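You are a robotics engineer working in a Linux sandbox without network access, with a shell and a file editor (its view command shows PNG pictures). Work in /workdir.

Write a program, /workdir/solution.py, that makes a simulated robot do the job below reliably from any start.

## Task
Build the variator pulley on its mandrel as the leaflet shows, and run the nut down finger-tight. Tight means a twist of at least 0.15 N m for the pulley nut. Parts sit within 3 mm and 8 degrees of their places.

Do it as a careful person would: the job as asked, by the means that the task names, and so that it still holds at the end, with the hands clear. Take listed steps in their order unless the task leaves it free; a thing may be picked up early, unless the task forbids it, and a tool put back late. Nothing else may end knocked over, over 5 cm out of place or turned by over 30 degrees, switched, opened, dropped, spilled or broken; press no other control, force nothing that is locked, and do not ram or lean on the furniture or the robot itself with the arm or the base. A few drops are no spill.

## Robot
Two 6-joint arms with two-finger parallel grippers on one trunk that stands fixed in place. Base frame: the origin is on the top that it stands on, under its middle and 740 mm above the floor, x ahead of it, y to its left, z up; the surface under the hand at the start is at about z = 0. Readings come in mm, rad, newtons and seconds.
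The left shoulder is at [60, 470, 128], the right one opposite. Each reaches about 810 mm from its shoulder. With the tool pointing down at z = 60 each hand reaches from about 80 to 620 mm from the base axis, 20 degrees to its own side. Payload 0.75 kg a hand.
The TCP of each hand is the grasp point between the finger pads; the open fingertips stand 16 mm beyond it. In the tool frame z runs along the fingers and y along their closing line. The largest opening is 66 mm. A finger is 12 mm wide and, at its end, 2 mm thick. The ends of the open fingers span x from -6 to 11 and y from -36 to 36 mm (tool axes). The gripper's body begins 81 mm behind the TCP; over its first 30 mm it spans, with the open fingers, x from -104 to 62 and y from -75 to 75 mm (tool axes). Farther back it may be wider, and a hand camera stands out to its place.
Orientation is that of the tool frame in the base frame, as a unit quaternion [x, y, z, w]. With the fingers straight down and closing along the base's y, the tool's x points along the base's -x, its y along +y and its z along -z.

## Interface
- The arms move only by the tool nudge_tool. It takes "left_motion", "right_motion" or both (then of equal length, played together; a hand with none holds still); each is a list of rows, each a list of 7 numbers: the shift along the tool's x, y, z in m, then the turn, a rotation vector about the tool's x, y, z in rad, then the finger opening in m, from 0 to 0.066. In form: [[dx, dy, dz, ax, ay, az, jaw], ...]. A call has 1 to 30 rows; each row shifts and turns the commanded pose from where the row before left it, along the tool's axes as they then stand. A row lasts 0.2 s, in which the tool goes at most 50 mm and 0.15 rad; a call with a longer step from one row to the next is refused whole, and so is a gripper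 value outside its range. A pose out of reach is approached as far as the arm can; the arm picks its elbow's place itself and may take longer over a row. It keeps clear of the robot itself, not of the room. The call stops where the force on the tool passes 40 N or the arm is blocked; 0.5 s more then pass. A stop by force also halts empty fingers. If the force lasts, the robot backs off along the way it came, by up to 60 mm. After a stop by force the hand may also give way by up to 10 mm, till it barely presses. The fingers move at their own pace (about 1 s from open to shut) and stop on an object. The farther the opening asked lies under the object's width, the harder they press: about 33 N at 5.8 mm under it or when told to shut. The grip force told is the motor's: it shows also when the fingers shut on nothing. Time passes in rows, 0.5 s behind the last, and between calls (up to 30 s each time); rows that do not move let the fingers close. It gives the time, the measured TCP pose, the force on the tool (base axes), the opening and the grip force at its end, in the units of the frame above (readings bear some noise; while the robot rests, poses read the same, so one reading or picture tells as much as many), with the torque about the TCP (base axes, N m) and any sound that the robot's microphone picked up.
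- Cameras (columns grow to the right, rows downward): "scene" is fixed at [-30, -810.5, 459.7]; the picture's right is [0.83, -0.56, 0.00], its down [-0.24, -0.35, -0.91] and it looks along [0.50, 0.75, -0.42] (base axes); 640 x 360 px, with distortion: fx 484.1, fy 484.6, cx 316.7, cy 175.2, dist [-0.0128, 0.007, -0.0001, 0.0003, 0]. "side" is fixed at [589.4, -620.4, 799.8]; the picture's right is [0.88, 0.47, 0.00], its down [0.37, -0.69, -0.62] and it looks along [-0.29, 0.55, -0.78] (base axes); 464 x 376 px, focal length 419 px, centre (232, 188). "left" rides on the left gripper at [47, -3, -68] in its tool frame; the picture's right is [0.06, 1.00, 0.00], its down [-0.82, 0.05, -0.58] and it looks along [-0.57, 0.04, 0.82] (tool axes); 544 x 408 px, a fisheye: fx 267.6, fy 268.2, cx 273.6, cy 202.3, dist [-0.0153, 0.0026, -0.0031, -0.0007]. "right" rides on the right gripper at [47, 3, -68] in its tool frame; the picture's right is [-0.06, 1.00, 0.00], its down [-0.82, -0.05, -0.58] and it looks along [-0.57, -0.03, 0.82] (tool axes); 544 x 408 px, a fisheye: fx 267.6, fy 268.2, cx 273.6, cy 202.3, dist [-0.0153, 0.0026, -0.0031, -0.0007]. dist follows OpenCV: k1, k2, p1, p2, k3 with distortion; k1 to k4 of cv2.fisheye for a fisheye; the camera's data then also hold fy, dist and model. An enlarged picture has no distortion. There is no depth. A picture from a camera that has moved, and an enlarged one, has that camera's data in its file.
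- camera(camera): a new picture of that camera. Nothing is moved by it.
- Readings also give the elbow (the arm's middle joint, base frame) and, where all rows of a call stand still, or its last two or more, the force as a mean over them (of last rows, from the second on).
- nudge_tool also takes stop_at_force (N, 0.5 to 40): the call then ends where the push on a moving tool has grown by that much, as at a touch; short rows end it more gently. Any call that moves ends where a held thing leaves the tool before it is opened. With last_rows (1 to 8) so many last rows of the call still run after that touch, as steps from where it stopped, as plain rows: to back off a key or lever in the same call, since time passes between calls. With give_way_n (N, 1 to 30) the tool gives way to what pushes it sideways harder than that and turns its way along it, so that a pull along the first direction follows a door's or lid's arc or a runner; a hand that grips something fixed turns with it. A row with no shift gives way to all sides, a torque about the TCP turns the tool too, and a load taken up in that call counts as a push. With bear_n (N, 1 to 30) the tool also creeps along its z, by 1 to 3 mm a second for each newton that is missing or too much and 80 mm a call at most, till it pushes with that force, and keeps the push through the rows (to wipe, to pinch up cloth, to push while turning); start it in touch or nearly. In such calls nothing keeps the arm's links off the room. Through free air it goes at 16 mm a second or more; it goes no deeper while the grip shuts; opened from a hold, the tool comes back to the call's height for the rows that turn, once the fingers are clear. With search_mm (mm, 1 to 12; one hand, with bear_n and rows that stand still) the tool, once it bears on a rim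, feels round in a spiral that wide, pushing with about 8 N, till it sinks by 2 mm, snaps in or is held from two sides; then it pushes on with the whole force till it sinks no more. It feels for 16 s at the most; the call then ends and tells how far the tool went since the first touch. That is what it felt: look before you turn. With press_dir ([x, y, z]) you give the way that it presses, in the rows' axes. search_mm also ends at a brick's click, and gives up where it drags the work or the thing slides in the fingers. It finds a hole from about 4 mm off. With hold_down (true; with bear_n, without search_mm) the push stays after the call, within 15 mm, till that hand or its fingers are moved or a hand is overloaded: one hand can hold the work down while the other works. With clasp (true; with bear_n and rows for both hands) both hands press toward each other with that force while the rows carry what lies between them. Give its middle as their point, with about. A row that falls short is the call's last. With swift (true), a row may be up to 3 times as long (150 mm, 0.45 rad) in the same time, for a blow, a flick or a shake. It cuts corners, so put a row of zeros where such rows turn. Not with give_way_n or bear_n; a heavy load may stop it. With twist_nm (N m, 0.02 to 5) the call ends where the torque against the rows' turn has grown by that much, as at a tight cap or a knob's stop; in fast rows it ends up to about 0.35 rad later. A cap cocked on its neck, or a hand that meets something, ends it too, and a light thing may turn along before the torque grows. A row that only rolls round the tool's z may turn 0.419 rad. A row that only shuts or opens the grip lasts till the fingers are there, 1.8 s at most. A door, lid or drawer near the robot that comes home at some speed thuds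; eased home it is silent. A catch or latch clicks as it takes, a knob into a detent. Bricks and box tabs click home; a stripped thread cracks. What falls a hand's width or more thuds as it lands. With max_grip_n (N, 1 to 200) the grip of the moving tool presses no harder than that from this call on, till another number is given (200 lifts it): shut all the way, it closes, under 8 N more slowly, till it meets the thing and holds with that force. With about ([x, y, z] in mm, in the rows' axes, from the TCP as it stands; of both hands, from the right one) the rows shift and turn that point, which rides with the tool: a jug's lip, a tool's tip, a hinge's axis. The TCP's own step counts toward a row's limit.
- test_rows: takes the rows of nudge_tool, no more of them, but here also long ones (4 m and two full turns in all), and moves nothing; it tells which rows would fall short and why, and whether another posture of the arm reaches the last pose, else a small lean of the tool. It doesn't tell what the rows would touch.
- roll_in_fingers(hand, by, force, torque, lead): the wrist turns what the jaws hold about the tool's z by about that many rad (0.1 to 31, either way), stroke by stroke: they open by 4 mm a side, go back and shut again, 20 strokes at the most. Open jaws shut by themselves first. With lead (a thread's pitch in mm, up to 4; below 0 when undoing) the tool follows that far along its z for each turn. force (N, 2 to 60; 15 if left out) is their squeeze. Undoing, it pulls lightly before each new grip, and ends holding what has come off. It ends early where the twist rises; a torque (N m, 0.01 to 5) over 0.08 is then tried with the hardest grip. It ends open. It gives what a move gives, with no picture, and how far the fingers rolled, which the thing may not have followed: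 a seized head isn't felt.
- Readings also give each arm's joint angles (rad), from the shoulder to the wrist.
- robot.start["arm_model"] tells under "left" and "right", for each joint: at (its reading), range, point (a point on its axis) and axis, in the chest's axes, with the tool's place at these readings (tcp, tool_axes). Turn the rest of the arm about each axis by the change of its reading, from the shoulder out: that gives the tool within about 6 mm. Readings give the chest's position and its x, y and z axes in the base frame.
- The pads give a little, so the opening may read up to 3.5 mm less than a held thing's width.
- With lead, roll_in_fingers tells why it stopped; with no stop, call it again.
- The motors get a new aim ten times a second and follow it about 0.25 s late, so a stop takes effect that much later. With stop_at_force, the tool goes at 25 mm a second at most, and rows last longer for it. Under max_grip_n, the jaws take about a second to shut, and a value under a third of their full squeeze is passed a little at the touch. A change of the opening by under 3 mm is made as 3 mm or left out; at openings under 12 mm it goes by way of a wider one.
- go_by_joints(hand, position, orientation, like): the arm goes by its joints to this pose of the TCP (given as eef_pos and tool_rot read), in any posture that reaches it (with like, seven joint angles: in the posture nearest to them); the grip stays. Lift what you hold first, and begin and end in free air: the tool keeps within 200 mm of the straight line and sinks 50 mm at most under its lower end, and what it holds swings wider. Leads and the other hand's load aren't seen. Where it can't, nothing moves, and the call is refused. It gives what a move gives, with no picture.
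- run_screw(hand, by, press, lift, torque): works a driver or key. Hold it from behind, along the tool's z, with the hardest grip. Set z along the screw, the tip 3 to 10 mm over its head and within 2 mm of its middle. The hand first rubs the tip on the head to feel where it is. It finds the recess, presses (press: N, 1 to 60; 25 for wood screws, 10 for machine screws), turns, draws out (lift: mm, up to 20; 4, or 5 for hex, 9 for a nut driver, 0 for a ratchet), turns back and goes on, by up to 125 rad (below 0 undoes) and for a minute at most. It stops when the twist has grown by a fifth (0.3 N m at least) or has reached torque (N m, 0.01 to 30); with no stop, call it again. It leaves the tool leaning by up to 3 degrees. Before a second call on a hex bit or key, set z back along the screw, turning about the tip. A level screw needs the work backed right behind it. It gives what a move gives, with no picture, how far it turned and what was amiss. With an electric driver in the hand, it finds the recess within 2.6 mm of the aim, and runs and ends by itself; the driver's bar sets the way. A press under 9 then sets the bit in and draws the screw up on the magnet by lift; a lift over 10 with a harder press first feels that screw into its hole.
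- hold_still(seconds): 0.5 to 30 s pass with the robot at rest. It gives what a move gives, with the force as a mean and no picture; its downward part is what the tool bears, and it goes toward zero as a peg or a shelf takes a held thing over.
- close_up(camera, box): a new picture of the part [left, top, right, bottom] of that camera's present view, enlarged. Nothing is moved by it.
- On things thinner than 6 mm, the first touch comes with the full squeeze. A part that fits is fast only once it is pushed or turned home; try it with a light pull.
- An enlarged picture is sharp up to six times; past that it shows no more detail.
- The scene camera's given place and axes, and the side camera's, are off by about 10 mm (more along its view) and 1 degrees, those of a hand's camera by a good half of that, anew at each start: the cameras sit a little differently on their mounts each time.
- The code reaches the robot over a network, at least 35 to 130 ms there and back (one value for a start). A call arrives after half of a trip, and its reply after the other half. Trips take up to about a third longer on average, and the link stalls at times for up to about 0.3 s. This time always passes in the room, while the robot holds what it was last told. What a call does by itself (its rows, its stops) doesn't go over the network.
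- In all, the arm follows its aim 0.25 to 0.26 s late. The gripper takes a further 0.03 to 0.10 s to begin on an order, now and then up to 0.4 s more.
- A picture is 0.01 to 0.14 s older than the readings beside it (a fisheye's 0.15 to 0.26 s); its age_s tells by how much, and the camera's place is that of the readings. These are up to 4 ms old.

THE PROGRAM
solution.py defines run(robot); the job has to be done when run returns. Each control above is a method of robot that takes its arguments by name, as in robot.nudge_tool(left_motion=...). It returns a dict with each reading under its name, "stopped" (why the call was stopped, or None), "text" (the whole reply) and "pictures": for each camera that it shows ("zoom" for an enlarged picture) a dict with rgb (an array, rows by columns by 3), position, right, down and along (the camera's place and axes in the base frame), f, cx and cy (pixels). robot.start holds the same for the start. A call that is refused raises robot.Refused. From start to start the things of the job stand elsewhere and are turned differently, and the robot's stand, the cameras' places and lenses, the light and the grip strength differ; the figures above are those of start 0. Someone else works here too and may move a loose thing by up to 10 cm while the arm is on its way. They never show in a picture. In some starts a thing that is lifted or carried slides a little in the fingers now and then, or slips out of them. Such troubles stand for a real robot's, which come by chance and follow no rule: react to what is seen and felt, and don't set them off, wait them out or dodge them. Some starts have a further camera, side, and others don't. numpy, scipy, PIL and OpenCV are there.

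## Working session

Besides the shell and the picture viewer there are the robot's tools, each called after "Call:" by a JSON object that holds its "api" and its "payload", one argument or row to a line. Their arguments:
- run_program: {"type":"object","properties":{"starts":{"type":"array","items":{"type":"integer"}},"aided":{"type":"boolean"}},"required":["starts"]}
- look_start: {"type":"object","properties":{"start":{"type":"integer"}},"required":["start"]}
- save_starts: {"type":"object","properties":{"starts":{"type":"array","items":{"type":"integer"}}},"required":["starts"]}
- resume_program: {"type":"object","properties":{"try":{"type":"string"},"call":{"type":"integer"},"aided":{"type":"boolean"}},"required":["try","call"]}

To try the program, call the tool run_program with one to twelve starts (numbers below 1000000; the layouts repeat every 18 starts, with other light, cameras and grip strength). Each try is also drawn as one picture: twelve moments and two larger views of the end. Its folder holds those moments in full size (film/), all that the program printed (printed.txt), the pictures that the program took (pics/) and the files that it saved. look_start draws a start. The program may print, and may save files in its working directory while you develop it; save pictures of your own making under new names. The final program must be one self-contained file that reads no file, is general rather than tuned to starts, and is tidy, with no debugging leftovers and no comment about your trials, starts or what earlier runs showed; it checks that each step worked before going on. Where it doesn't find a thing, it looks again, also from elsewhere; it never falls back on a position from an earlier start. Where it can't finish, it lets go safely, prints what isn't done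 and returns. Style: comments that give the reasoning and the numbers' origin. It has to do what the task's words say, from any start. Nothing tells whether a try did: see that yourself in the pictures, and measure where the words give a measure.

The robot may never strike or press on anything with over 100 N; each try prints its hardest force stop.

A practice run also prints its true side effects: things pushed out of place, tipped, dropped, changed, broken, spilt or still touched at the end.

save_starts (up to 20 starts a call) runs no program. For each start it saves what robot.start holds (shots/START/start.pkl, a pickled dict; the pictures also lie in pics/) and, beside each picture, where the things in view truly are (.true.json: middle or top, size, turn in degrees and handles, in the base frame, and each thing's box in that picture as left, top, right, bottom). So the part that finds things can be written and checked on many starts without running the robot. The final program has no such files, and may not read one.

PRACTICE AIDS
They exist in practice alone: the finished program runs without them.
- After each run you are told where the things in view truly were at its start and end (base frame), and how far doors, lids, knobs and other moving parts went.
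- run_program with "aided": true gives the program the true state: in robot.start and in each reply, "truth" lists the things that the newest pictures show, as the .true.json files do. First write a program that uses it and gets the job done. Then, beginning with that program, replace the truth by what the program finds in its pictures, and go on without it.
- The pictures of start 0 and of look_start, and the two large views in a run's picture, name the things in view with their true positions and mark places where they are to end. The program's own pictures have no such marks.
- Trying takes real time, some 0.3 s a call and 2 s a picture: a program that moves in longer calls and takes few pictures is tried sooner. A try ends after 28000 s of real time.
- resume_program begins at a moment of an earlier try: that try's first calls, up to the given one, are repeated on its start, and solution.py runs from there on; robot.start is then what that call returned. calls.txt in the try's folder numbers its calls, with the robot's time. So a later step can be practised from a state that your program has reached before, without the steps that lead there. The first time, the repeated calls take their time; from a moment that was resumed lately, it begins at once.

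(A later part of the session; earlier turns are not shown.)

```bash
cd /workdir && cat src/c_parts.py && cat src/g_hand.py
```

```text
# --------------------------------------------------------------------------
# The things, as measured from enlarged pictures. A part has z along its axis
# (or up, as it is built in) and its origin at the middle of its foot.
# --------------------------------------------------------------------------

SEAT_Z = 44.4          # top of the fixed face's cone, on which the bush stands
TIP_Z = 101.9          # end of the mandrel's thread
BUSH_HEIGHT = 33.0
PLATE_HEIGHT = 10.6
WASHER_HEIGHT = 3.0
TRAY_Z, BAR_Y = 8.0, -64.0     # a tray's thickness; the place of the bar across the narrow one
RIB_TOP = 38.0         # above the sliding face's foot, like its rim
TIP = pose((3.3, 0, 16), rot(Y * 4.05 * DEG))   # middle of the fingers' ends, and their lean, in the tool


def post_shape():
    """The round part of the mandrel: the fixed face, the shaft and its thread."""
    shape = Shape().lathe([(0, 29.3), (56, 29.3), (56, 32.2), (40, 36.2), (6.85, SEAT_Z)], 32)
    shape.lathe([(6.85, SEAT_Z), (6.85, 86.6), (5.95, 87.6), (5.95, 100.4), (4.9, TIP_Z), (0, TIP_Z)], 16)
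    shape.circle(56, 32.2, 2.5).circle(56, 29.3, 5).circle(6.85, SEAT_Z).circle(4.9, TIP_Z, 0.6)
    return shape.flanks(6.85, 46, 86).flanks(5.95, 89, 100, 0.7)


def bolt_shape(z):
    return Shape().block(hexagon(4.2, z), hexagon(4.2, z + 3.5)).outline(hexagon(4.2, z + 3.5), 1.4)


def mandrel_shape():
    """The whole mandrel. Its blue base has edges only, because parts may stand on it."""
    shape = post_shape()
    for sx, sy in itertools.product((-1, 1), repeat=2):
        shape.add(bolt_shape(10), upright((sx * 53, sy * 63, 0), 90 * DEG))
    for side in (-1, 1):
        shape.line((side * 64.6, -62, 9.3), (side * 64.6, 62, 9.3), 3)
        shape.line((-52, side * 74.8, 9.3), (52, side * 74.8, 9.3), 3)
    return shape


def bush_shape():
    h = BUSH_HEIGHT
    shape = Shape().lathe([(7.05, 0), (9.2, 0), (10, 0.9), (10, h - 0.9), (9.2, h), (7.05, h), (7.05, 0)])
    for rim, end in ((0.9, 0), (h - 0.9, h)):
        shape.circle(10, rim, 0.7).circle(9.2, end, 0.7).circle(7.05, end, 0.5)
    return shape.flanks(10, 1, h - 1, 0.5)


def face_shape():
    """The sliding face, with a rib on x and the roller channels at 30, 90, ... degrees."""
    shape = Shape().lathe([(14, 0), (56, 10), (56, 12.6), (48, 12.6), (48, RIB_TOP), (44.6, RIB_TOP),
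                           (44.6, 18.2), (17.6, 12)], 36)
    shape.lathe([(17.6, 12), (17.6, 24.2), (14, 24.2), (14, 31.2), (11.2, 31.2), (10.16, 30.2), (10.16, 0), (14, 0)])
    shape.circle(56, 12.6, 3).circle(48, RIB_TOP, 2).circle(44.6, RIB_TOP, 2)
    shape.circle(14, 31.2).circle(11.2, 31.2).circle(17.6, 24.2, 2).circle(14, 24.2, 2)

    def wedge(channel, z):
        half = (43.3 - 2 * channel) * math.tan(30 * DEG)
        return np.array([(2 * channel, 0, z), (43.3, -half, z), (43.3, half, z)])

    wall = Shape().block(wedge(7.62, 12), wedge(7.62, 21.2)).block(wedge(8.62, 21.2), wedge(8.62, 22.2))
    point, left, right = wedge(8.62, 22.2)
    wall.line(point, left, 1.5).line(point, right, 1.5)
    rib = Shape().box((36.4, -2, 22.2), (44.6, 2, 36.1))
    rib.block(rectangle(36.4, 44.6, -2, 2, 36.1), rectangle(36.4, 44.6, -1.07, 1.07, RIB_TOP))
    rib.line((36.4, -1.07, RIB_TOP), (36.4, 1.07, RIB_TOP), 0.4)
    for side in (-1, 1):
        rib.line((36.4, side * 2, 36.1), (44.6, side * 2, 36.1), 0.7)
        rib.line((36.4, side * 1.07, RIB_TOP), (44.6, side * 1.07, RIB_TOP), 0.7)
        rib.line((36.4, side * 2, 22.2), (36.4, side * 2, 36.1), 0.7)
    for i in range(6):
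        shape.add(wall, turned(Z * i * 60 * DEG))
    for i in range(3):
        shape.add(rib, turned(Z * i * 120 * DEG))
    return shape


def plate_shape():
    """The ramp plate, with a notch on x."""
    radius, thick, half, bottom = 43.7, 2.5, 5.73, 31.2
    gap, mouth = math.asin(half / radius), math.sqrt(radius ** 2 - half ** 2)
    sector = np.array([polar(radius, a) for a in np.linspace(gap, 120 * DEG - gap, 10)]
                      + [polar(9, 90 * DEG - 9.5 * DEG), polar(9, 30 * DEG + 9.5 * DEG)])
    third = Shape().block(sector, sector + Z * thick).box((7.15, -half, 0), (bottom, half, thick))
    third.circle(radius, thick, 1.5, gap, 120 * DEG - gap).circle(radius, 0, 3, gap, 120 * DEG - gap)
    for z in (0, thick):
        third.line((bottom, -half, z), (bottom, half, z), 0.7)
        for side in (-1, 1):
            third.line((bottom, side * half, z), (mouth, side * half, z), 0.7)
    pad = Shape().box((17.5, -5.1, thick), (38.7, 5.1, 3.9)).outline(rectangle(17.5, 38.7, -5.1, 5.1, 3.9), 3)
    shape = Shape().lathe([(12, 0), (12, PLATE_HEIGHT), (7.15, PLATE_HEIGHT), (7.15, 0)])
    for i in range(3):
        shape.add(third, turned(Z * i * 120 * DEG))
    for i in range(6):
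        shape.add(pad, turned(Z * (30 + i * 60) * DEG))
    return shape.circle(12, PLATE_HEIGHT, 0.7).circle(7.15, PLATE_HEIGHT, 0.5).circle(12, thick)


def roller_shape():
    """A roller, with its origin in its middle."""
    shape = Shape().lathe([(0, -7), (8.2, -7), (9, -6.2), (9, 6.2), (8.2, 7), (0, 7)], 20).flanks(9, -6, 6, 0.35)
    for end in (-1, 1):
        shape.circle(9, end * 6.2, 0.7).circle(8.2, end * 7, 0.7).circle(6.6, end * 7.1).circle(3, end * 7.1)
    return shape


def guide_shape():
    """A slide guide: a head 11 x 16 on a back and two legs with tapered ends. The slot for the rib is open toward x."""
    back, seam, front, slot, leg, neck = -5.5, -1.5, 5.5, 2.32, 5.08, 9.7
    shape = Shape().box((back, -8, 13), (front, 8, 20)).box((back, -8, neck), (seam, 8, 13))
    shape.box((back, -leg, 2), (seam, leg, neck))
    shape.block(rectangle(-4.4, seam, -3.85, 3.85, 0), rectangle(back, seam, -leg, leg, 2))
    shape.outline(rectangle(back, front, -8, 8, 20), 0.5)
    for s in (-1, 1):
        shape.box((seam, s * slot, neck), (front, s * 8, 13)).box((seam, s * slot, 2), (front, s * leg, neck))
        shape.block(rectangle(seam, front, s * 2.95, s * 3.85, 0), rectangle(seam, front, s * slot, s * leg, 2))
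        # Only the seams tell front from back when it is seen from above.
        for track in ([(back, 8, 20), (back, 8, neck), (front, 8, neck), (front, 8, 20)],
                      [(back, 8, neck), (back, 0, neck)], [(front, 8, neck), (front, slot, neck)],
                      [(seam, 0, 20), (seam, 8, 20), (seam, 8, neck)], [(seam, 8, 13), (front, 8, 13), (front, 0, 13)],
                      [(back, leg, neck), (back, leg, 2), (-4.4, 3.85, 0), (-4.4, 0, 0)],
                      [(back, leg, 2), (back, 0, 2)],
                      [(front, leg, neck), (front, leg, 2), (front, 3.85, 0), (-4.4, 3.85, 0)],
                      [(front, slot, 13), (front, slot, 2), (front, 2.95, 0)]):
            corners = np.array(track) * (1, s, 1)
            for a, b in zip(corners, corners[1:]):
                shape.line(a, b, 0.55)
    return shape


def washer_shape():
    h = WASHER_HEIGHT
    shape = Shape().lathe([(6.35, 0.45), (6.8, 0), (15, 0), (15, h), (6.8, h), (6.35, h - 0.45), (6.35, 0.45)])
    for side, bore in ((0, 0.45), (h, h - 0.45)):
        shape.circle(15, side, 0.6).circle(6.8, side, 1.5).circle(6.35, bore, 0.6)
    return shape


def nut_shape():
    """The flange nut, with corners on x and flats 19 mm apart across y."""
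    shape = Shape().lathe([(6.14, 14), (6.14, 0), (12.5, 0), (12.5, 2.1), (9.5, 2.1)])
    shape.block(hexagon(10.95, 2.1), hexagon(10.95, 13.9)).outline(hexagon(10.6, 14), 0.5)
    for corner in hexagon(10.95, 0):
        shape.line(corner + Z * 2.1, corner + Z * 13.5, 0.7)
    shape.outline(hexagon(10.95, 2.1)).circle(12.5, 2.1, 0.7).circle(12.5, 0, 0.7)
    return shape.circle(6.14, 14, 0.5).circle(6.14, 0, 0.5)


def tray_shape():
    """The narrow tray: a board with three pockets, and a bar with a peg that is meant for the washer."""
    shape = Shape()
    boxes = [((-25, -107.5, 0), (25, 107.5, TRAY_Z), 3), ((-16, BAR_Y - 4, TRAY_Z), (16, BAR_Y + 4, 16), 1)]
    for y in (-14, 28, 70):
        boxes.append(((-8.8, y - 9.3, TRAY_Z), (8.8, y + 9.3, 12.3), 1))
        shape.outline(rectangle(-6.35, 6.35, y - 6.85, y + 6.85, 12.3))
    for low, high, step in boxes:
        shape.box(low, high)
        for z in (low[2], high[2]):
            shape.outline(rectangle(low[0], high[0], low[1], high[1], z), step)
    for side in (-1, 1):
        shape.add(bolt_shape(TRAY_Z), upright((side * 18, -side * 100.5, 0), 90 * DEG))
    return shape.add(Shape().lathe([(5.2, 16), (5.2, 18.4), (0, 18.4)]).circle(5.2, 18.4), pose(Y * BAR_Y))


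def leaflet_shape():
    """The leaflet: an A3 sheet that leans back on a prop, with its origin in the middle of its foot."""
    shape = Shape()
    for low in np.arange(0, 1, 0.04):
        shape.block(rectangle(145 * low + 0.5, 193, -211, 211, 267 * low),
                    rectangle(145 * (low + 0.04) + 0.5, 193, -211, 211, 267 * (low + 0.04)))
    return shape.outline(np.array([(0, -211, 0), (0, 211, 0), (145, 211, 267), (145, -211, 267)]), 6)


def finger_ring(opening, side, back):
    """Corners of a finger's cross-section so far behind its end. The pads part a little toward the hand."""
    half, inner = 5.05 + 0.28 * back, opening / 2 - 0.14 + 0.1 * back
    return apply(TIP, rectangle(-half, half, side * inner, side * (inner + 1.6 + 0.354 * back), -back))


def fingers_shape(opening):
    shape = Shape()
    for side in (-1, 1):
        end, middle = finger_ring(opening, side, 0), finger_ring(opening, side, 45)
        shape.block(end, finger_ring(opening, side, 70)).outline(end, 0.4)
        for a, b in zip(end, middle):
            shape.line(a, b)
        window = finger_ring(opening, side, 17.7)[:2].mean(axis=0)   # point of the opening in the pad
        for share in (0.285, 0.715):
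            shape.line(window, middle[0] + (middle[1] - middle[0]) * share)
    return shape


def grips(point, width, tilts, closings=(Y,), deeper=0.0, floor=-np.inf):
    """Tool poses in a part's frame, each with the width that it holds.

    The fingers come from the part's top, tilted by so many degrees round the closing line.
    Their ends meet the point, or go a little deeper, but keep their corners above the floor.
    """
    turns = [spin(closing, tilt * DEG) @ np.column_stack([np.cross(closing, -Z), closing, -Z])
             for closing in closings for tilt in tilts]
    tools = [pose(point, turn) @ pose(Z * deeper - TIP[:3, 3]) for turn in turns]
    return [(raised(tool, max(floor - apply(tool, finger_ring(width, 1, 0))[:, 2].min(), 0)), width) for tool in tools]


# Pale, warm and bright. Wood is warm by 0.4 and the mandrel's base by -0.45; steel mirrors the table.
METAL = (-0.1, -0.28, -9), (0.28, 0.28, 9)
PLASTIC = (0.03, -0.28, -0.1), (0.28, 0.28, 9)
YELLOW = (-0.3, 0.2, -9), (0.06, 9, 9)
SCARLET = (0.3, 0.5, -9), (9, 9, 9)


class Kind:
    """What is known of one sort of part.

    colour: the least and the most of the tints that it shows.
    rests: the directions in the part that can point up when it lies still; the first is as built in.
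    order: in how many turns round its z it looks the same (0 if it is round).
    ends: whether it is the same with its ends swapped.
    steady: how many of the rests, from the first on, it can be set down in.
    final: how many of the holds, from the first on, it can be built in with.
    spare: by how many mm the fingers open wider than it, where they have room.
    """

    def __init__(self, name, count, shape, rests, order, holds=(), colour=METAL,
                 ends=False, steady=None, final=None, spare=8):
        self.name, self.count, self.shape, self.order, self.colour, self.ends = name, count, shape, order, colour, ends
        self.rests, self.steady, self.final, self.spare = unit(rests), steady or len(rests), final or len(holds), spare
        self.grips, self.widths = np.array([g for g, _ in holds]), np.array([w for _, w in holds])
        self.corners = np.unique(shape.triangles.reshape(-1, 3).round(2), axis=0)
        self.middle = Z * (self.corners[:, 2].min() + self.corners[:, 2].max()) / 2
        self.radius = float(np.linalg.norm(self.corners - self.middle, axis=1).max())
        self.symmetries = upright((0, 0, 0), np.linspace(0, 2 * math.pi, order or 24, endpoint=False))
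        if ends:
            self.symmetries = np.concatenate([self.symmetries, self.symmetries @ turned(Y * math.pi, self.middle)])

    def resting(self, up, place, step):
        """The unlike poses, step apart in yaw, with that direction up and the middle over a place on the ground."""
        if abs(up[2]) > 0.999:
            period = 2 * math.pi / self.order if self.order else step
        else:
            period = math.pi if self.ends and not up[2] else 2 * math.pi
        tipped = rot(swing(up, Z)) if up[2] > -0.999 else rot(Y * math.pi)
        height = -((self.corners - self.middle) @ tipped[2]).min()
        turns = spin(Z, np.arange(0, period - 1e-6, step)) @ tipped
        return pose(place + Z * height - turns @ self.middle, turns)

    def equivalent(self, placement, like):
        """Of the poses that look the same as this one, the one that is turned most like another."""
        same = max(placement @ self.symmetries, key=lambda p: np.sum(p[:3, :3] * like[:3, :3]))
        return same if self.order else pose(same[:3, 3], rot(swing(like[:3, 2], same[:3, 2])) @ like[:3, :3])

    def mismatch(self, a, b):
        """How far apart two poses of such a part are: mm at its middle, and degrees."""
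        return norm(apply(a, self.middle) - apply(b, self.middle)), norm(difference(self.equivalent(a, b), b)[3:]) / DEG


ROUND_HUB = [polar(1, i * 15 * DEG) for i in range(8)]     # a third of a turn is all that differs
ALL_ROUND = range(-180, 180, 10)
# The fingers' ends go as deep as they can, since a part may slide in them. On the sliding face
# they open so little that they come to stand on the step round its hub.
BUSH = Kind('steel bush', 1, bush_shape(), [Z, X], 0, grips(Z * 22, 20, range(-56, 57, 7)), ends=True)
FACE = Kind('sliding face', 1, face_shape(), [Z], 3,
            grips(Z * 24.5, 28, range(-24, 25, 6), ROUND_HUB, floor=24.2), spare=5)
ROLLER = Kind('roller', 6, roller_shape(), [X, Z], 0, colour=SCARLET, ends=True,
              holds=[(pose(X * 2.5, np.column_stack([-Y, Z, -X])) @ pose(-TIP[:3, 3]), 14)]
              + grips(0 * Z, 18, range(-90, 91, 10), deeper=2), final=1)
PLATE = Kind('ramp plate', 1, plate_shape(), [Z], 3, grips(Z * 4.6, 24, range(-30, 31, 6), ROUND_HUB, floor=3.4))
GUIDE = Kind('slide guide', 3, guide_shape(), [Z, X, -X, Y, -Y, (0, 1, 0.36), (0, -1, 0.36), -Z], 1,
             grips(Z * 14.5, 16, ALL_ROUND, (Y, -Y)) + grips(Z * 14.5, 11, ALL_ROUND, (X, -X)), PLASTIC, steady=5)
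WASHER = Kind('washer', 1, washer_shape(), [Z, (0.18, 0, 1)], 0, grips(-0.3 * Z, 30, range(-16, 9, 6), floor=-0.7),
              YELLOW, ends=True, steady=1)
# The nut goes on by its flats. Corners and flange serve to set it upright.
NUT = Kind('nut', 1, nut_shape(), [Z, (0, 1, -0.21), -Z], 6,
           grips(Z * 6.5, 19, (0, -8, 8, -16, 16, -30, 30, -45, 45), floor=4.5)
           + grips(Z * 8, 21.9, range(-60, 61, 10), (X,))
           + grips(Z * 1, 25, range(120, 241, 10), (X,), deeper=2), final=5)
KINDS = [BUSH, FACE, ROLLER, PLATE, GUIDE, WASHER, NUT]     # in the leaflet's order
MANDREL = Kind('mandrel', 1, mandrel_shape(), [Z], 2)
TRAY = Kind('tray', 1, tray_shape(), [Z], 1)
LEAFLET = Kind('leaflet', 1, leaflet_shape(), [Z], 1)
POST = post_shape()


# --------------------------------------------------------------------------
# A hand: an arm with its fingers and its camera.
# --------------------------------------------------------------------------

DOWN = np.diag([-1.0, 1, -1])      # fingers straight down, the camera on the robot's side
SIGHT = unit((-0.22, 0, 1))        # in the tool: the middle of what the camera sees past the fingers
TOUCH = 8       # N; on the way down, the joints' friction reads as up to 5.5
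LOOK_TURNS = np.array([spin(Z, way) @ spin(Y, lean * DEG) @ spin(Z, roll - way) @ DOWN
                       for lean, ways in ((0, 1), (15, 8), (30, 12), (45, 12))
                       for way in np.arange(ways) * 2 * math.pi / ways for roll in np.arange(12) * 30 * DEG])


def fit_held(view, kind, tips, expected):
    """One picture can take a near edge for a far one, so a part counts as moved only if that fits clearly better."""
    firm = fit_edges([Sight(view, kind.shape)], expected, [0.6, 0.6, 0.6, 1.5, 1.5, 1.5], tips,
                     reaches=(12, 8, 5, 3, 2))
    rolls = (0, -8, 8, -16, 16, -24, 24) if kind in (FACE, PLATE) else (0,)
    guesses = [turned(tips[:3, 1] * a * DEG, tips[:3, 3]) @ expected @ turned(Z * roll * DEG)
               for a in (0, -8, 8, -16, 16, -26, 26) for roll in rolls]
    moved = best_fits(view, kind, guesses, [6, 1.5, 6, 3, 6, 5], 7, frame=tips)[0]
    say('   firm %.2f %.0f  moved %.2f %.0f' % (*firm[1:], *moved[1:]))  # DBG
    return moved if moved.support > 1.1 * firm.support + 4 else firm


class Hand(Arm):
    def __init__(self, robot, side):
        start = robot.start
        tool = pose(start[f'{side}_eef_pos'], Rotation.from_quat(start[f'{side}_tool_rot']).as_matrix())
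        self.mount = inv(tool) @ stated_pose(start['pictures'][side])
        self.lens = Lens(start['pictures'][side])
        self.table = np.zeros(3)        # its tints in this camera; the charts tell them
        self.load = self.hold = self.grip = None    # the part in the fingers, its pose in the tool, the grip's number
        self.failures = []      # tool poses at which something went wrong
        self.room = self.other = None
        self.parked = False
        super().__init__(robot, side)

    @property
    def camera(self):
        return self.tool @ self.mount

    def look(self, point=None, radius=None):
        """A picture of all that the camera sees, or an enlarged one of a ball round a point."""
        if point is None:
            picture = self.robot.camera(camera=self.side)['pictures'][self.side]
        else:
            ball = apply(inv(self.camera), point) + radius * np.vstack([np.eye(3), -np.eye(3)])
            pixels = self.lens.pixels(ball)
            low, high = pixels.min(axis=0), pixels.max(axis=0)
            # Boxes under a sixth of the picture show no more, and wide ones come out too stretched.
            half = np.clip(np.max(high - low) / 2, 46, 150)
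            middle = np.clip((low + high) / 2, half, self.lens.size - half)
            box = np.int32(np.round(np.r_[middle - half, middle + half])).tolist()
            picture = self.robot.close_up(camera=self.side, box=box)['pictures']['zoom']
        view = View(picture, self.camera, self.table)
        view.blockers = apply(self.tool, fingers_shape(self.read('grip_width')).triangles)
        return view

    def set_fingers(self, opening):
        self.opening = opening
        self.send([self.aim] * 3)
        return self.read('grip_width')

    def find_fingers(self):
        """Learn how the camera sits on its mount from how the fingers look in it."""
        sights = []
        for opening in (20, 44):
            shape = fingers_shape(self.set_fingers(opening))
            view = self.look(apply(self.tool, (0, 0, 5)), 40)
            view.camera, view.blockers = self.mount, NOTHING
            sights.append(Sight(view, shape))
        self.opening = FULL_OPENING
        depth = unit(TIP[:3, 3] - view.eye)
        slid = sorted((view.slide(shape, pose(depth * d), 14) for d in range(-12, 13, 2)), key=lambda s: -s[0])
        fit = max((fit_edges(sights, start, [8, 8, 8, 1, 1, 1], expected=np.eye(4), reaches=(12, 8, 5, 3, 2))
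                   for _, start in slid[:4]), key=lambda fit: fit.match)
        if fit.match > 0.5:
            self.mount = inv(fit.pose) @ self.mount
        return fit.match

    def upward(self, q, height):
        """The path straight up from some angles till the TCP is that high, or as far as the joints allow."""
        tool = self.chain.forward(q)
        rise = max(height - tool[2, 3], 0)
        path = (self.chain.reaching(raised(tool, h)) for h in np.linspace(0, rise, math.ceil(rise / 20) + 1)[1:])
        return [q, *itertools.takewhile(self.chain.allows, path)]

    def across(self, start, end):
        """The path by joints between two sets of angles, in steps that fit a row."""
        shift = norm(self.chain.forward(end)[:3, 3] - self.chain.forward(start)[:3, 3])
        return list(np.linspace(start, end, math.ceil(max(shift / 30, np.abs(end - start).max() / 0.11, 1)) + 1))

    def passes(self, path, heights, margin):
        """Whether hand and load keep that far aside of everything, or well above it."""
        tools = raised(np.array([self.chain.forward(q) for q in path]), margin - PASSING)
        if self.load and heights.overlap(tools, apply(self.hold, self.load.kind.corners), margin).max() > 0:
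            return False
        return heights.hand_overlap(tools, max(self.opening, self.read('grip_width')), margin).max() <= 0

    def way(self, start, goal, heights):
        """Three legs from some angles to others: up, across as low as is clear, and down. None if there are none."""
        # A hand may have come to rest just inside a wall's margin, so at last its own place goes unchecked.
        for margin, height, first in [*itertools.product((PASSING, ROOMY), range(0, 340, 15), [0]),
                                      *itertools.product([ROOMY], (200, 260, 320), [1])]:
            up, down = self.upward(start, height), self.upward(goal, height)[::-1]
            middle = self.across(up[-1], down[0])
            if self.chain.allows(np.array(middle[1:]), 0.3).all() and self.passes(middle[first:], heights, margin):
                return [up[1:], middle[1:], down[1:]]
        return None

    @property
    def parking(self):
        """In front of the arm's own shoulder, out of the other hand's way."""
        return pose(self.chain.shoulder * (1, 1, 0) + (240, 0, 270), DOWN)

    def park(self):
        self.route(self.parking)
        self.parked = True

    def travel(self, tool):
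        if not self.other.parked:
            self.other.park()
        self.parked = False
        self.route(tool)

    def route(self, tool):
        goal, heights = self.chain.reaching(tool), self.room.heights(self.load)
        legs = self.way(self.q, goal, heights)
        if not legs:
            by = self.chain.reaching(self.parking)
            there, onward = self.way(self.q, by, heights), self.way(by, goal, heights)
            if not (there and onward):
                raise Setback('there is no clear way')
            legs = there + onward
        legs = [leg for leg in legs if leg]
        for leg in legs:
            self.drive(leg, rest=2 * (leg is legs[-1]), learn=leg is legs[-1])
            if norm(self.tool[:3, 3] - self.chain.forward(leg[-1])[:3, 3]) > 15:
                raise Setback(f'the {self.side} hand fell short')

    def drive(self, path, **options):
        if not self.follow(path, **options):
            raise Setback(f"the {self.side} hand was stopped: {self.reply['stopped'] or 'out of reach'}")

    def move(self, tool):
        """Go straight to a pose close by."""
        start, step = self.tool, difference(tool, self.tool)
        count = math.ceil(max(norm(step[:3]) / 12, norm(step[3:]) / 0.06, 1))
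        self.drive([self.chain.reaching(displaced(start, step * (i + 1) / count)) for i in range(count)], rest=1)

    def height_over(self, tool):
        return self.tool[2, 3] - tool[2, 3]

    def creep(self, tool, tolerance):
        """Come down to just above a pose in ever shorter steps, each of which mends the last one's error."""
        for attempt in range(3):
            if attempt:
                self.move(raised(tool, 10))
            for _ in range(8):
                height, aside = self.height_over(tool), norm((self.tool - tool)[:2, 3])
                say('   creep %.1f %.2f' % (height, aside), self.read('contact_force'))  # DBG
                if height < 1.2 or (height < 4 and aside < tolerance):
                    break
                self.move(raised(tool, max(0.5 * height - 1, 0)))
                if self.read('contact_force')[2] > TOUCH + 2:
                    say('   BUMP', height, self.height_over(tool), self.read('contact_force'), self.q)  # DBG
                    raise Setback('something is in the way')
            if aside < 1.6 * tolerance:
                return

    def sink(self, tool, beyond):
        """Go down to a pose, and a little beyond, without feedback, so that what is met can guide the hand.

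        The arm gives by 1 mm for 1.5 N. A step that falls short under a greater force than its
        friction has met something. Tells how high over the pose it ends.
        """
        aim = height = self.height_over(tool)
        last = None
        while height > 1 - beyond and height - aim < 12:
            step = np.clip(aim + beyond, 1.5, 5)
            aim -= step
            q = self.chain.reaching(raised(tool, aim))
            self.drive([q], learn=False, start=last)
            last, before, height = q, height, self.height_over(tool)
            say('   sink %.1f' % aim, (self.tool - tool)[:3, 3], self.read('contact_force'))  # DBG
            if before - height < 0.6 * step and self.read('contact_force')[2] > TOUCH - 2 * (aim < 0.1 - beyond):
                break
        return height

    def slide(self, tool, shifts):
        """Go through some shifts from a pose, without feedback."""
        self.drive([self.chain.reaching(pose(shift) @ tool) for shift in shifts], learn=False)
        say('   wiggle', (self.tool - tool)[:3, 3], self.read('contact_force'))  # DBG

    def rub(self, tool, shifts):
        """Move sideways, by these shifts from a pose, under a light push on what the hand has met."""
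        self.slide(raised(tool, self.height_over(tool) - 3), shifts)

    def close_on(self, tool, width, wider=0):
        """Come down round something that wide, and shut the fingers on it."""
        opening = self.opening
        self.creep(raised(tool, 4), 0.9)
        if self.sink(tool, 0) > 2.6:        # half of what the fingers get hold of on a hub
            raise Setback('the fingers met something')
        self.set_fingers(0)
        say('  grip', self.read('grip_width'), self.read('finger_force'), (self.tool - tool)[:3, 3])  # DBG
        if not -5 < self.read('grip_width') - width < 1.5 + wider:      # the pads give by up to 3.5 mm
            self.set_fingers(opening)
            raise Setback('the fingers missed it')

    @contextlib.contextmanager
    def gripping(self, tool, width):
        """Hold something that stays on the mandrel, and let go of it whatever happens."""
        opening = self.opening
        self.close_on(tool, width)
        try:
            yield
        finally:
            stopped = self.reply['stopped']
            self.set_fingers(opening)
            if stopped:
                self.resynchronise()

    def rise(self, height):
        """Lift the open hand. Where a finger still touched a part, the robot takes that for a loss and stops once."""
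        above = raised(self.tool, height)
        try:
            self.move(above)
        except Setback:
            self.resynchronise()
            self.move(above)

    def inspect_load(self):
        """See how the part lies in the fingers: as it was taken, or slid along them, tipped or rolled between them."""
        kind, tips, expected = self.load.kind, self.tool @ pose(TIP[:3, 3]), self.tool @ self.hold
        view = self.look(apply(expected, kind.middle), kind.radius + 8)
        dump_hold(view, self, kind, tips, expected)  # DBG
        fit = fit_held(view, kind, tips, expected)
        hold = inv(self.tool) @ kind.equivalent(fit.pose, expected)
        say('  hold', round(fit.match, 2), round(fit.support), difference(hold, self.hold) / [1, 1, 1, DEG, DEG, DEG], self.read('grip_width'))  # DBG
        keep('hold', view, [(kind.shape, fit.pose)])  # DBG
        if fit.match > 0.5:
            self.hold = hold
        return fit.match > 0.5

    def would_see(self, tool, points):
        """The share of some points that the camera would see from a pose, past the fingers and their load."""
        camera = tool @ self.mount
        hiding = np.concatenate([fingers_shape(self.read('grip_width')).triangles,
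                                 apply(self.hold, self.load.kind.shape.triangles)])
        rays = points - camera[:3, 3]
        free = first_hit(camera[:3, 3], unit(rays), apply(tool, hiding)) > np.linalg.norm(rays, axis=1)
        return np.mean(free & self.lens.shows(self.lens.pixels(apply(inv(camera), points)), 12))

    def viewpoints(self, point, distance, without=None):
        """Poses from which the camera sees a point from so far, and how awkward each is."""
        sights = LOOK_TURNS @ SIGHT
        tools = pose(point - distance * sights - LOOK_TURNS @ self.mount[:3, 3], LOOK_TURNS)
        heights = self.room.heights(without)
        line = self.mount[:3, 3] + np.arange(0, distance - 45, 6)[:, None] * SIGHT
        free = np.maximum(heights.hand_overlap(tools, FULL_OPENING, 2 * PASSING),
                          heights.overlap(tools, line, ROOMY)) <= 0
        return tools, np.where(free, self.chain.strain(tools), np.inf), sights
```

```bash
cd /workdir && cat src/j_lookout.py && cat src/l_plan.py
```

```text
# --------------------------------------------------------------------------
# Finding the things, and finding them again.
# --------------------------------------------------------------------------

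# Where the hands chart the table from (x, and how far they lean back): high enough to clear the leaflet.
STATIONS = ((340, -18), (320, 0), (190, 0), (110, 22))
LEAST_COLOUR = 0.4      # share of a part that shows its colour, for all its highlights and a roller's brass ends
LARGE, SMALL = (FACE, PLATE), (BUSH, GUIDE, WASHER, NUT)


def shows_colour(view, kind, placement, hiding):
    """Whether a loose part has its colour. A guide may show mostly shaded sides, which look like the table."""
    return view.coloured(kind, placement, hiding) > LEAST_COLOUR * (0.25 if kind is GUIDE else 1)


class Lookout:
    def __init__(self, hands, room):
        self.hands, self.room = hands, room
        self.in_vain = []       # places where nothing was made out, and from which sides

    def chart_table(self, y=220):
        charts = []
        for hand in self.hands:
            for x, lean in STATIONS:
                with contextlib.suppress(Setback):
                    hand.travel(pose((x, np.sign(hand.chain.shoulder[1]) * y, 290), spin(Y, lean * DEG) @ DOWN))
                    charts.append(Chart(hand))
            hand.table = np.median([chart.view.table for chart in charts if chart.hand is hand] or [hand.table], axis=0)
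        return charts

    def survey(self):
        """Calibrate the hands, and learn where the mandrel, the leaflet, the trays and the parts are."""
        for hand in self.hands:
            hand.park()
            hand.find_fingers()
        for y in (220, 150, 290):
            charts = self.chart_table(y)
            if charts and self.find_fixtures(charts):
                return self.sweep(charts)
        raise Setback('the mandrel was not found')

    def find_fixtures(self, charts):
        room, rough = self.room, []
        for hand in self.hands:     # until they are calibrated, the two hands' charts don't agree
            own = [chart for chart in charts if chart.hand is hand] or charts
            leaflet = self.find_leaflet(own)
            blue = mosaic(own, triangles_of([leaflet] if leaflet else [])) == BLUE
            rough.append((*find_pattern(blue, base_pattern, np.arange(-90, 90, 5) * DEG), leaflet, hand))
        score, place, room.leaflet, first = max(rough, key=lambda r: r[0])
        say('rough', [(round(float(r[0]), 2), r[1][:2, 3]) for r in rough])  # DBG
        if score < 0.15:
            return False
        room.mandrel = Part(MANDREL, place)
        room.ground = ground_heights(mosaic(charts, triangles_of(room.things())), room.mandrel)
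        calibration = Calibration(self.hands, room.mandrel)
        if not (calibration.run(first) and calibration.run(first.other)):
            return False
        for chart in charts:
            chart.lay_flat()
        room.leaflet = self.find_leaflet(charts)
        colours = mosaic(charts, triangles_of(room.things()))
        room.ground = ground_heights(colours, room.mandrel)
        self.find_tray(colours)
        return True

    def find_tray(self, colours):
        """The fingers have to fit between what stands on the narrow tray, so see which way round it lies."""
        score, place = find_pattern(np.isin(colours, (WOOD, BRASS)), tray_pattern, np.arange(-90, 90, 3) * DEG)
        sides = []
        for _ in range(3 if score > 0.5 else 0):
            with contextlib.suppress(Setback):
                view = self.visit(place[:3, 3], 220, 25, sides).look(place[:3, 3], 105)
                sides.append(unit(place[:3, 3] - view.eye))
                best, other = best_fits(view, TRAY, [place, place @ turned(Z * math.pi)], [8, 8, 2, 1, 1, 3], 10)
                say('tray', round(score, 2), best[1:], other[1:], best.pose[:3, 3] - self.room.mandrel.pose[:3, 3], heading(best.pose[:, 0]) / DEG)  # DBG
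                keep('tray', view, [(TRAY.shape, best.pose)])  # DBG
                if best.match > 0.5 and best.support > other.support + 20:
                    return self.room.add_tray(upright(best.pose[:3, 3] * (1, 1, 0), heading(best.pose[:, 0])))

    @staticmethod
    def find_leaflet(charts):
        score, place = find_pattern(mosaic(charts) == WHITE, foot_pattern, np.arange(-42, 43, 3) * DEG)
        if score < 0.4:
            return None
        fit = fit_edges([Sight(chart.view, LEAFLET.shape) for chart in charts], place, [15, 15, 1, 0.3, 0.3, 3],
                        reaches=(16, 10, 6, 4))
        return Part(LEAFLET, upright(fit.pose[:3, 3] * (1, 1, 0), heading(fit.pose[:, 0])))

    def missing(self):
        return [kind for kind in KINDS if sum(part.kind is kind for part in self.room.parts) < kind.count]

    def sweep(self, charts):
        """Look closely at what the charts show and the known things don't explain, till no part is missing."""
        room, dismissed = self.room, []
        while self.missing():
            known = np.concatenate([room.stand, triangles_of(room.things())])
            blobs = [blob for chart in charts for blob in chart.blobs(known)
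                     if self.kinds_of(blob) and room.ground_at(blob.place) < 100
                     and all(norm(blob.place - other.place) > 0.4 * min(blob.size, other.size) + 4
                             for other in dismissed)]
            if not blobs:
                return
            # Large parts first, since their hubs look like small ones.
            blob = min(blobs, key=lambda blob: blob.doubt - 2 * (blob.size > 80) - 0.3 * (blob.colour != GREY))
            if not self.examine(blob.place, blob.size, self.kinds_of(blob)):
                dismissed.append(blob)

    def kinds_of(self, blob):
        kinds = {RED: (ROLLER,), BRASS: (WASHER,)}.get(blob.colour, LARGE * (blob.size > 56) + SMALL * (blob.size < 80))
        return [kind for kind in kinds if kind in self.missing()]

    def visit(self, point, distance, slant, unlike=()):
        """Take the hand that does it best to where it sees a point at about that slant, from a new side."""
        for farther in (0, 35, 70):
            options = []
            for hand in self.hands:
                tools, cost, sights = hand.viewpoints(point, distance + farther)
                cost = cost + ((np.arccos(-sights[:, 2]) / DEG - slant) / 10) ** 2 + 2 * hand.parked
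                cost += sum(4 * np.exp(6 * (sights @ earlier - 1)) for earlier in unlike)
                cost += 0.2 * np.nan_to_num(np.abs(hand.chain.inverse(tools) - hand.q)).max(axis=1)
                options += [(cost[i], hand, tools[i]) for i in np.argsort(cost)[:2] if cost[i] < np.inf]
            for _, hand, tool in sorted(options, key=lambda option: option[0]):
                with contextlib.suppress(Setback):
                    hand.travel(tool)
                    return hand
        raise Setback('the place cannot be seen')

    def examine(self, place, size, kinds):
        """Find out which part lies at a place, and how. A close call is looked at again from another side."""
        room, seen, best = self.room, [], None
        sides = [side for spot, side in self.in_vain if norm((spot - place)[:2]) < 20]
        for _ in range(3):
            place = place * (1, 1, 0) + Z * room.ground_at(place)
            try:
                hand = self.visit(place + Z * 10, 170 if size < 60 else 210, 30, sides)
            except Setback:
                break
            view = hand.look(place + Z * 10, max(size / 2, *(kind.radius for kind in kinds)) + 20)
            sides.append(unit(place - view.eye))
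            found = self.identify(view, place, kinds)
            dump_look(view, place, kinds, room)  # DBG
            say('examine', place, size, [(kind.name, round(fit.match, 2), round(fit.support)) for fit, kind in found[:3]])  # DBG
            if not found or found[0][0].match < 0.5:
                break
            fit, kind = found[0]
            rivals = [f.support for f, k in found if k is not kind or kind.mismatch(f.pose, fit.pose)[1] > 25]
            lead = fit.support - max(rivals, default=0)
            if fit.match > 0.6 and fit.support > 65:
                part = Part(kind, fit.pose)
                # From one side, a bolt at a tray's corner can pass for a guide.
                sure = fit.match > 0.7 or any(other.kind is kind and norm(other.middle - part.middle) < 5
                                              for other in seen)
                seen.append(part)
                if norm((part.middle - place)[:2]) > 14:    # at the edge of the search, its rivals may have been missed
                    place, lead = part.middle, min(lead, 0)
                if sure and (not best or lead > best[0]):
                    best = lead, part
                    if lead > 15:
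                        break
        if best:
            room.parts.append(best[1])
        elif sides:
            self.in_vain.append((place, sides[-1]))
        return bool(best)

    def identify(self, view, place, kinds, tilt=2):
        """Fits of these kinds in all ways that they can lie near a place, the best first."""
        near = [thing for thing in self.room.things() if norm(thing.middle - place) < thing.kind.radius + 90]
        hiding, found = triangles_of(near), []
        for kind in kinds:
            taken = [thing.middle for thing in near if thing.kind is kind or thing in self.room.loose(thing.kind)]
            for up in kind.rests:
                guesses = kind.resting(up, place, 10 * DEG)
                lean = max(tilt, 8 * (kind is WASHER))      # the washer may lie on a pocket's rim
                reach = 20 + 0.3 * kind.radius
                spread = [reach, reach, 4, lean, lean, 10]
                fits = best_fits(view, kind, guesses, spread, reach, hiding, keep=3 if len(guesses) > 20 else 2)
                if kind is GUIDE and abs(up[2]) > 0.999:        # on end, its front and back are much alike
                    fits += best_fits(view, kind, [fits[0].pose @ turned(Z * math.pi)], spread, 2, hiding)
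                found += [(fit, kind) for fit in fits
                          if all(norm(apply(fit.pose, kind.middle) - middle) > 8 for middle in taken)
                          and shows_colour(view, kind, fit.pose, hiding)]
        return sorted(found, key=lambda f: -f[0].support)

    def find_on(self, view, kind, places):
        """Find a part at one of some places off the table, where it may lie aslant."""
        found = [fit for place in places for fit, _ in self.identify(view, place, [kind], tilt=12)[:1]]
        say('find_on', [(round(fit.match, 2), round(fit.support)) for fit in found])  # DBG
        best = max(found, key=lambda fit: fit.support, default=None)
        if best and best.match > 0.68 and best.support > 80:
            keep('find_on', view, [(kind.shape, best.pose)])  # DBG
            self.room.parts.append(Part(kind, best.pose))

    def search_round(self, kind, place):
        """Chart the table round a place from high above, twice if need be, to find a missing part."""
        sides = []
        for _ in range(2):
            if kind in self.missing():
                with contextlib.suppress(Setback):
                    hand = self.visit(place * (1, 1, 0), 300, 5, sides)
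                    sides.append(unit(place - hand.camera[:3, 3]))
                    self.sweep([Chart(hand)])


# --------------------------------------------------------------------------
# Choosing hand and grip. Where no grip does for both picking up and building
# in, the part is set down on the way, to change hands or to be turned.
# --------------------------------------------------------------------------

SNUG = 4            # mm by which the fingers open wider than the part where room is short
SLACK = 2           # mm that the fingers may come to rest higher than planned
HOVER = 25          # mm above a part, or above its place, at which the hand stops to look
CROWDED = 105       # mm from the mandrel, within which the sliding face may stand in the fingers' way
STOP_COST = 4.0     # setting a part down is worth as much as leaning the hand by 60 degrees once
SEAT_WEIGHT = 3     # building in is finer work than picking up

# Where no grip has room, the fingers come askew, round their own line or leaning sideways, and open
# wider; and the gripper's body may come closer to things by some leeway.
Skew = collections.namedtuple('Skew', 'turn wider leeway cost')
SQUARE = Skew(np.eye(4), 0, 0, 0)
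SKEWS = [Skew(turned(X * lean * DEG, TIP[:3, 3]) @ turned(TIP[:3, 2] * yaw * DEG, TIP[:3, 3]),
              round(abs(lean) / 5 + min(abs(yaw), 25) / 5), 4, 2 + abs(lean) / 5 + abs(yaw) / 15)
         for lean in (0, -15, 15) for yaw in (0, -15, 15, -30, 30)]

# A part that no grip reaches is drawn in with the ramp plate, held on edge as a scraper.
SCRAPE = 80         # mm by which it is drawn
BLADE = np.array([polar(r, a * DEG) + Z * z for r in range(23, 45, 3) for a in range(0, 360, 4) for z in (0, 4)])
SCRAPER_GRIPS = np.flatnonzero(PLATE.grips[:, 2, 0] > math.sin(29 * DEG))    # with the rim far out on the camera's side
SCRAPER_LEANS = spin(Y, -np.arange(50, 86, 2) * DEG) @ DOWN
# Where the rim's lowest point may go: behind the part and beside it.
# Off its middle the rim is higher, so those places come last.
RIM_PLACES = sorted(itertools.product((26, 23, 20), range(-28, 29, 2), [ROOMY]), key=lambda place: abs(place[1]))

# The cost of the whole way, the part's pose to go by, and the number of the grip.
Pick = collections.namedtuple('Pick', 'cost plan hand placement grip skew')


class Plan:
    def __init__(self, hands, room, part, seat, entry):
        self.hands, self.room, self.part, self.kind, self.seat, self.entry = hands, room, part, part.kind, seat, entry
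        self.heights = room.heights(part)

    def efforts(self, hand, places, grips, widths, rise=0, leeway=0):
        """Cost of holding the part at each place, in each of its like poses, with each grip."""
        tools = places[:, None, None] @ self.kind.symmetries[:, None] @ grips
        cost = np.full(tools.shape[:3], np.inf)
        sane = (tools[..., 2, 2] < -0.45) & (abs(tools[..., 2, 1]) < 0.3)    # from above, closing about level
        cost[sane] = np.maximum(hand.chain.strain(tools[sane]), hand.chain.strain(raised(tools[sane], rise + 6)))
        # Higher up the hand may lean where the arm is too short, but no joint may come to its end.
        hover = hand.chain.inverse(raised(tools[sane], max(rise + 20, HOVER + self.kind.radius)))
        cost[sane] += np.where(hand.chain.allows(hover) | np.isnan(hover[:, ELBOW]), 0, np.inf)
        for width in set(widths):
            free = np.isfinite(cost) & (widths == width)
            if free.any():
                tight = self.heights.hand_overlap(tools[free], width + SNUG, TIGHT, leeway)
                roomy = self.heights.hand_overlap(tools[free], width + self.kind.spare, ROOMY)
                cost[free] += np.where(tight <= SLACK, 0.3 * tight.clip(0) + 0.06 * roomy.clip(0, 10), np.inf)
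        for failed in hand.failures:
            cost += 3.0 * ((np.linalg.norm(tools[..., :3, 3] - failed[:3, 3], axis=-1) < 20)
                           & (np.sum(tools[..., :3, :3] * failed[:3, :3], axis=(-1, -2)) > 1 + 2 * math.cos(25 * DEG)))
        return cost

    def for_all_grips(self, places, rise=0, skew=SQUARE):
        grips, widths = self.kind.grips @ skew.turn, self.kind.widths + skew.wider
        return np.array([self.efforts(hand, places, grips, widths, rise, skew.leeway) for hand in self.hands])

    def direct(self):
        """Cost of building the part in, by hand and grip."""
        cost = SEAT_WEIGHT * self.for_all_grips(self.seat[None], self.entry).min(axis=(1, 2))
        cost[:, self.kind.final:] = np.inf
        return cost

    def room_at(self, points):
        """How much bare table the part would have round it at some points."""
        clear = cv2.distanceTransform(np.uint8(self.heights.maps[0] < 1), cv2.DIST_L2, 5)
        return clear[cells_of(points)] - self.kind.radius

    def free_spots(self):
        """Places on the bare table, the best first; closest together where both hands reach."""
        grid = np.array(list(itertools.product(range(130, 480, 10), range(-340, 341, 10), [0])))
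        room = self.room_at(grid)
        room[np.linalg.norm(grid - self.room.mandrel.pose[:3, 3], axis=1) < CROWDED] = 0
        reach = np.max([np.linalg.norm(grid - hand.chain.shoulder, axis=1) for hand in self.hands], axis=0)
        spots = []
        for i in np.argsort(reach - 2 * np.minimum(room, 40)):
            if room[i] > 8 and all(norm(grid[i] - spot) > 45 + 0.4 * abs(spot[1]) for spot in spots):
                spots.append(grid[i])
        return spots

    def stops(self):
        """Poses on the table, what it costs from each of them on, and what it costs on from each hand and grip."""
        kind = self.kind
        places = np.concatenate([np.zeros((0, 4, 4))] + [kind.resting(up, spot, 30 * DEG) for spot in self.free_spots()
                                                         for up in kind.rests[:kind.steady]])
        there, onward = self.for_all_grips(places).min(axis=2), self.direct
        for _ in range(4):
            values = STOP_COST + (there + onward[:, None]).min(axis=(0, 2))
            onward = np.minimum(onward, (there + values[:, None]).min(axis=1, initial=np.inf))
        return places, values, onward

    def first_grip(self, indirect, skew=SQUARE):
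        """The cheapest way to begin, straight to the seat or by way of the table."""
        cost = (self.for_all_grips(self.part.pose[None], skew=skew)[:, 0]
                + (self.stops[2] if indirect else self.direct)[:, None])
        cost += np.array([0.3 * hand.parked for hand in self.hands])[:, None, None]
        hand, same, grip = np.unravel_index(cost.argmin(), cost.shape)
        return Pick(cost.min() + skew.cost, self, self.hands[hand],
                    self.part.pose @ self.kind.symmetries[same], grip, skew)

    def grip_as(self, hand, grips):
        """The cheapest way for one hand to take the part with one of some grips."""
        cost = self.efforts(hand, self.part.pose[None], self.kind.grips[grips], self.kind.widths[grips], self.entry)[0]
        same, grip = np.unravel_index(cost.argmin(), cost.shape)
        return Pick(cost.min(), self, hand, self.part.pose @ self.kind.symmetries[same], grips[grip], SQUARE)

    def is_stranded(self):
        """Whether the part is beyond all grips of both hands."""
        return all(self.for_all_grips(self.part.pose[None], skew=skew).min() == np.inf for skew in SKEWS)

    def scraping(self, hand, hold):
        """A tool pose that sets the held plate's rim down behind the part, and shifts that draw it toward the wrist."""
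        blade, fingers = apply(hold, BLADE), finger_points(round(PLATE.widths[0]))
        foot, with_part = self.part.middle * (1, 1, 0), self.room.heights(hand.load)

        def clear(tools, heights):
            return max(heights.overlap(tools, points, margin).max()
                       for points, margin in ((blade, 2 * TIGHT), (fingers, ROOMY), (BODY, TIGHT))) <= 0

        turns = spin(Z, np.arange(0, 360, 2) * DEG)
        ways = -turns[:, None, :, 0] * np.arange(0, SCRAPE, 2.5)[:, None]
        room, inward = self.room_at(foot + ways), unit(hand.parking[:3, 3] * (1, 0.5, 0) - foot)
        good = (ways[:, -1] @ inward > SCRAPE / 2) & (room.min(axis=1) >= min(room[0, 0] - 4, 10))
        turns, ways = turns[good], ways[good]
        on_rim = pose([-lean @ blade[np.argmin(blade @ lean[2])] for lean in SCRAPER_LEANS], SCRAPER_LEANS)
        for place in RIM_PLACES:
            tools = (pose(foot, turns) @ pose(place))[:, None] @ on_rim
            for turn, lean in zip(*np.nonzero(hand.chain.allows(hand.chain.inverse(tools), 0.5))):
                tool = tools[turn, lean]
                if clear(tool[None], with_part) and clear(pose(ways[turn]) @ tool, self.heights):
                    say('  scrape', place, tool[:3, 3], 'az %.0f lean %.0f' % (heading(tool[:, 2]) / DEG, angle_between(tool[:3, 2], -Z) / DEG), hand.chain.inverse(tool) - hand.chain.offsets)  # DBG
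                    # The rim needs no margin toward the table, and the box round the camera has 4 mm to spare there.
                    return raised(tool, 1 - ROOMY), ways[turn]
        raise Setback(f'a {self.kind.name} is out of reach')

    def as_held(self, hand, places, rise=0):
        """Cost of taking the part, as it is really held, to each place in each of its like poses."""
        return self.efforts(hand, places, inv(hand.hold)[None], self.kind.widths[[hand.grip]], rise)[..., 0]

    def best_stop(self, hand, values):
        """The cost and the pose of the best place to set the held part down, given the cost on from each."""
        places = self.stops[0]
        cost = self.as_held(hand, places) + np.reshape(values, (-1, 1))
        if cost.min(initial=np.inf) == np.inf:
            return np.inf, None
        stop, same = np.unravel_index(cost.argmin(), cost.shape)
        return cost.min(), places[stop] @ self.kind.symmetries[same]

    def any_stop(self, hand):
        """Somewhere to put the held part; if it can't be stood on a face, then as it hangs."""
        cost, place = self.best_stop(hand, 0)
        if cost < np.inf:
            return place
        place = hand.tool @ hand.hold
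        corners = apply(place, self.kind.corners)
        places = pose(self.free_spots() - np.r_[corners[:, :2].mean(axis=0), corners[:, 2].min()]) @ place
        return places[np.argmin(self.as_held(hand, places)[:, 0].clip(0, 99) + 0.3 * np.arange(len(places)))]

    def destination(self, hand, regrip):
        """Where to take the held part, and whether that is its seat."""
        cost = SEAT_WEIGHT * self.as_held(hand, self.seat[None], self.entry)[0]
        if regrip or hand.grip >= self.kind.final:
            cost += np.inf
        if cost.min() > STOP_COST:
            by_stop, place = self.best_stop(hand, self.stops[1])
            if by_stop < cost.min():
                return place, False
        if cost.min() == np.inf:
            return self.any_stop(hand), False
        return self.seat @ self.kind.symmetries[cost.argmin()], True
```

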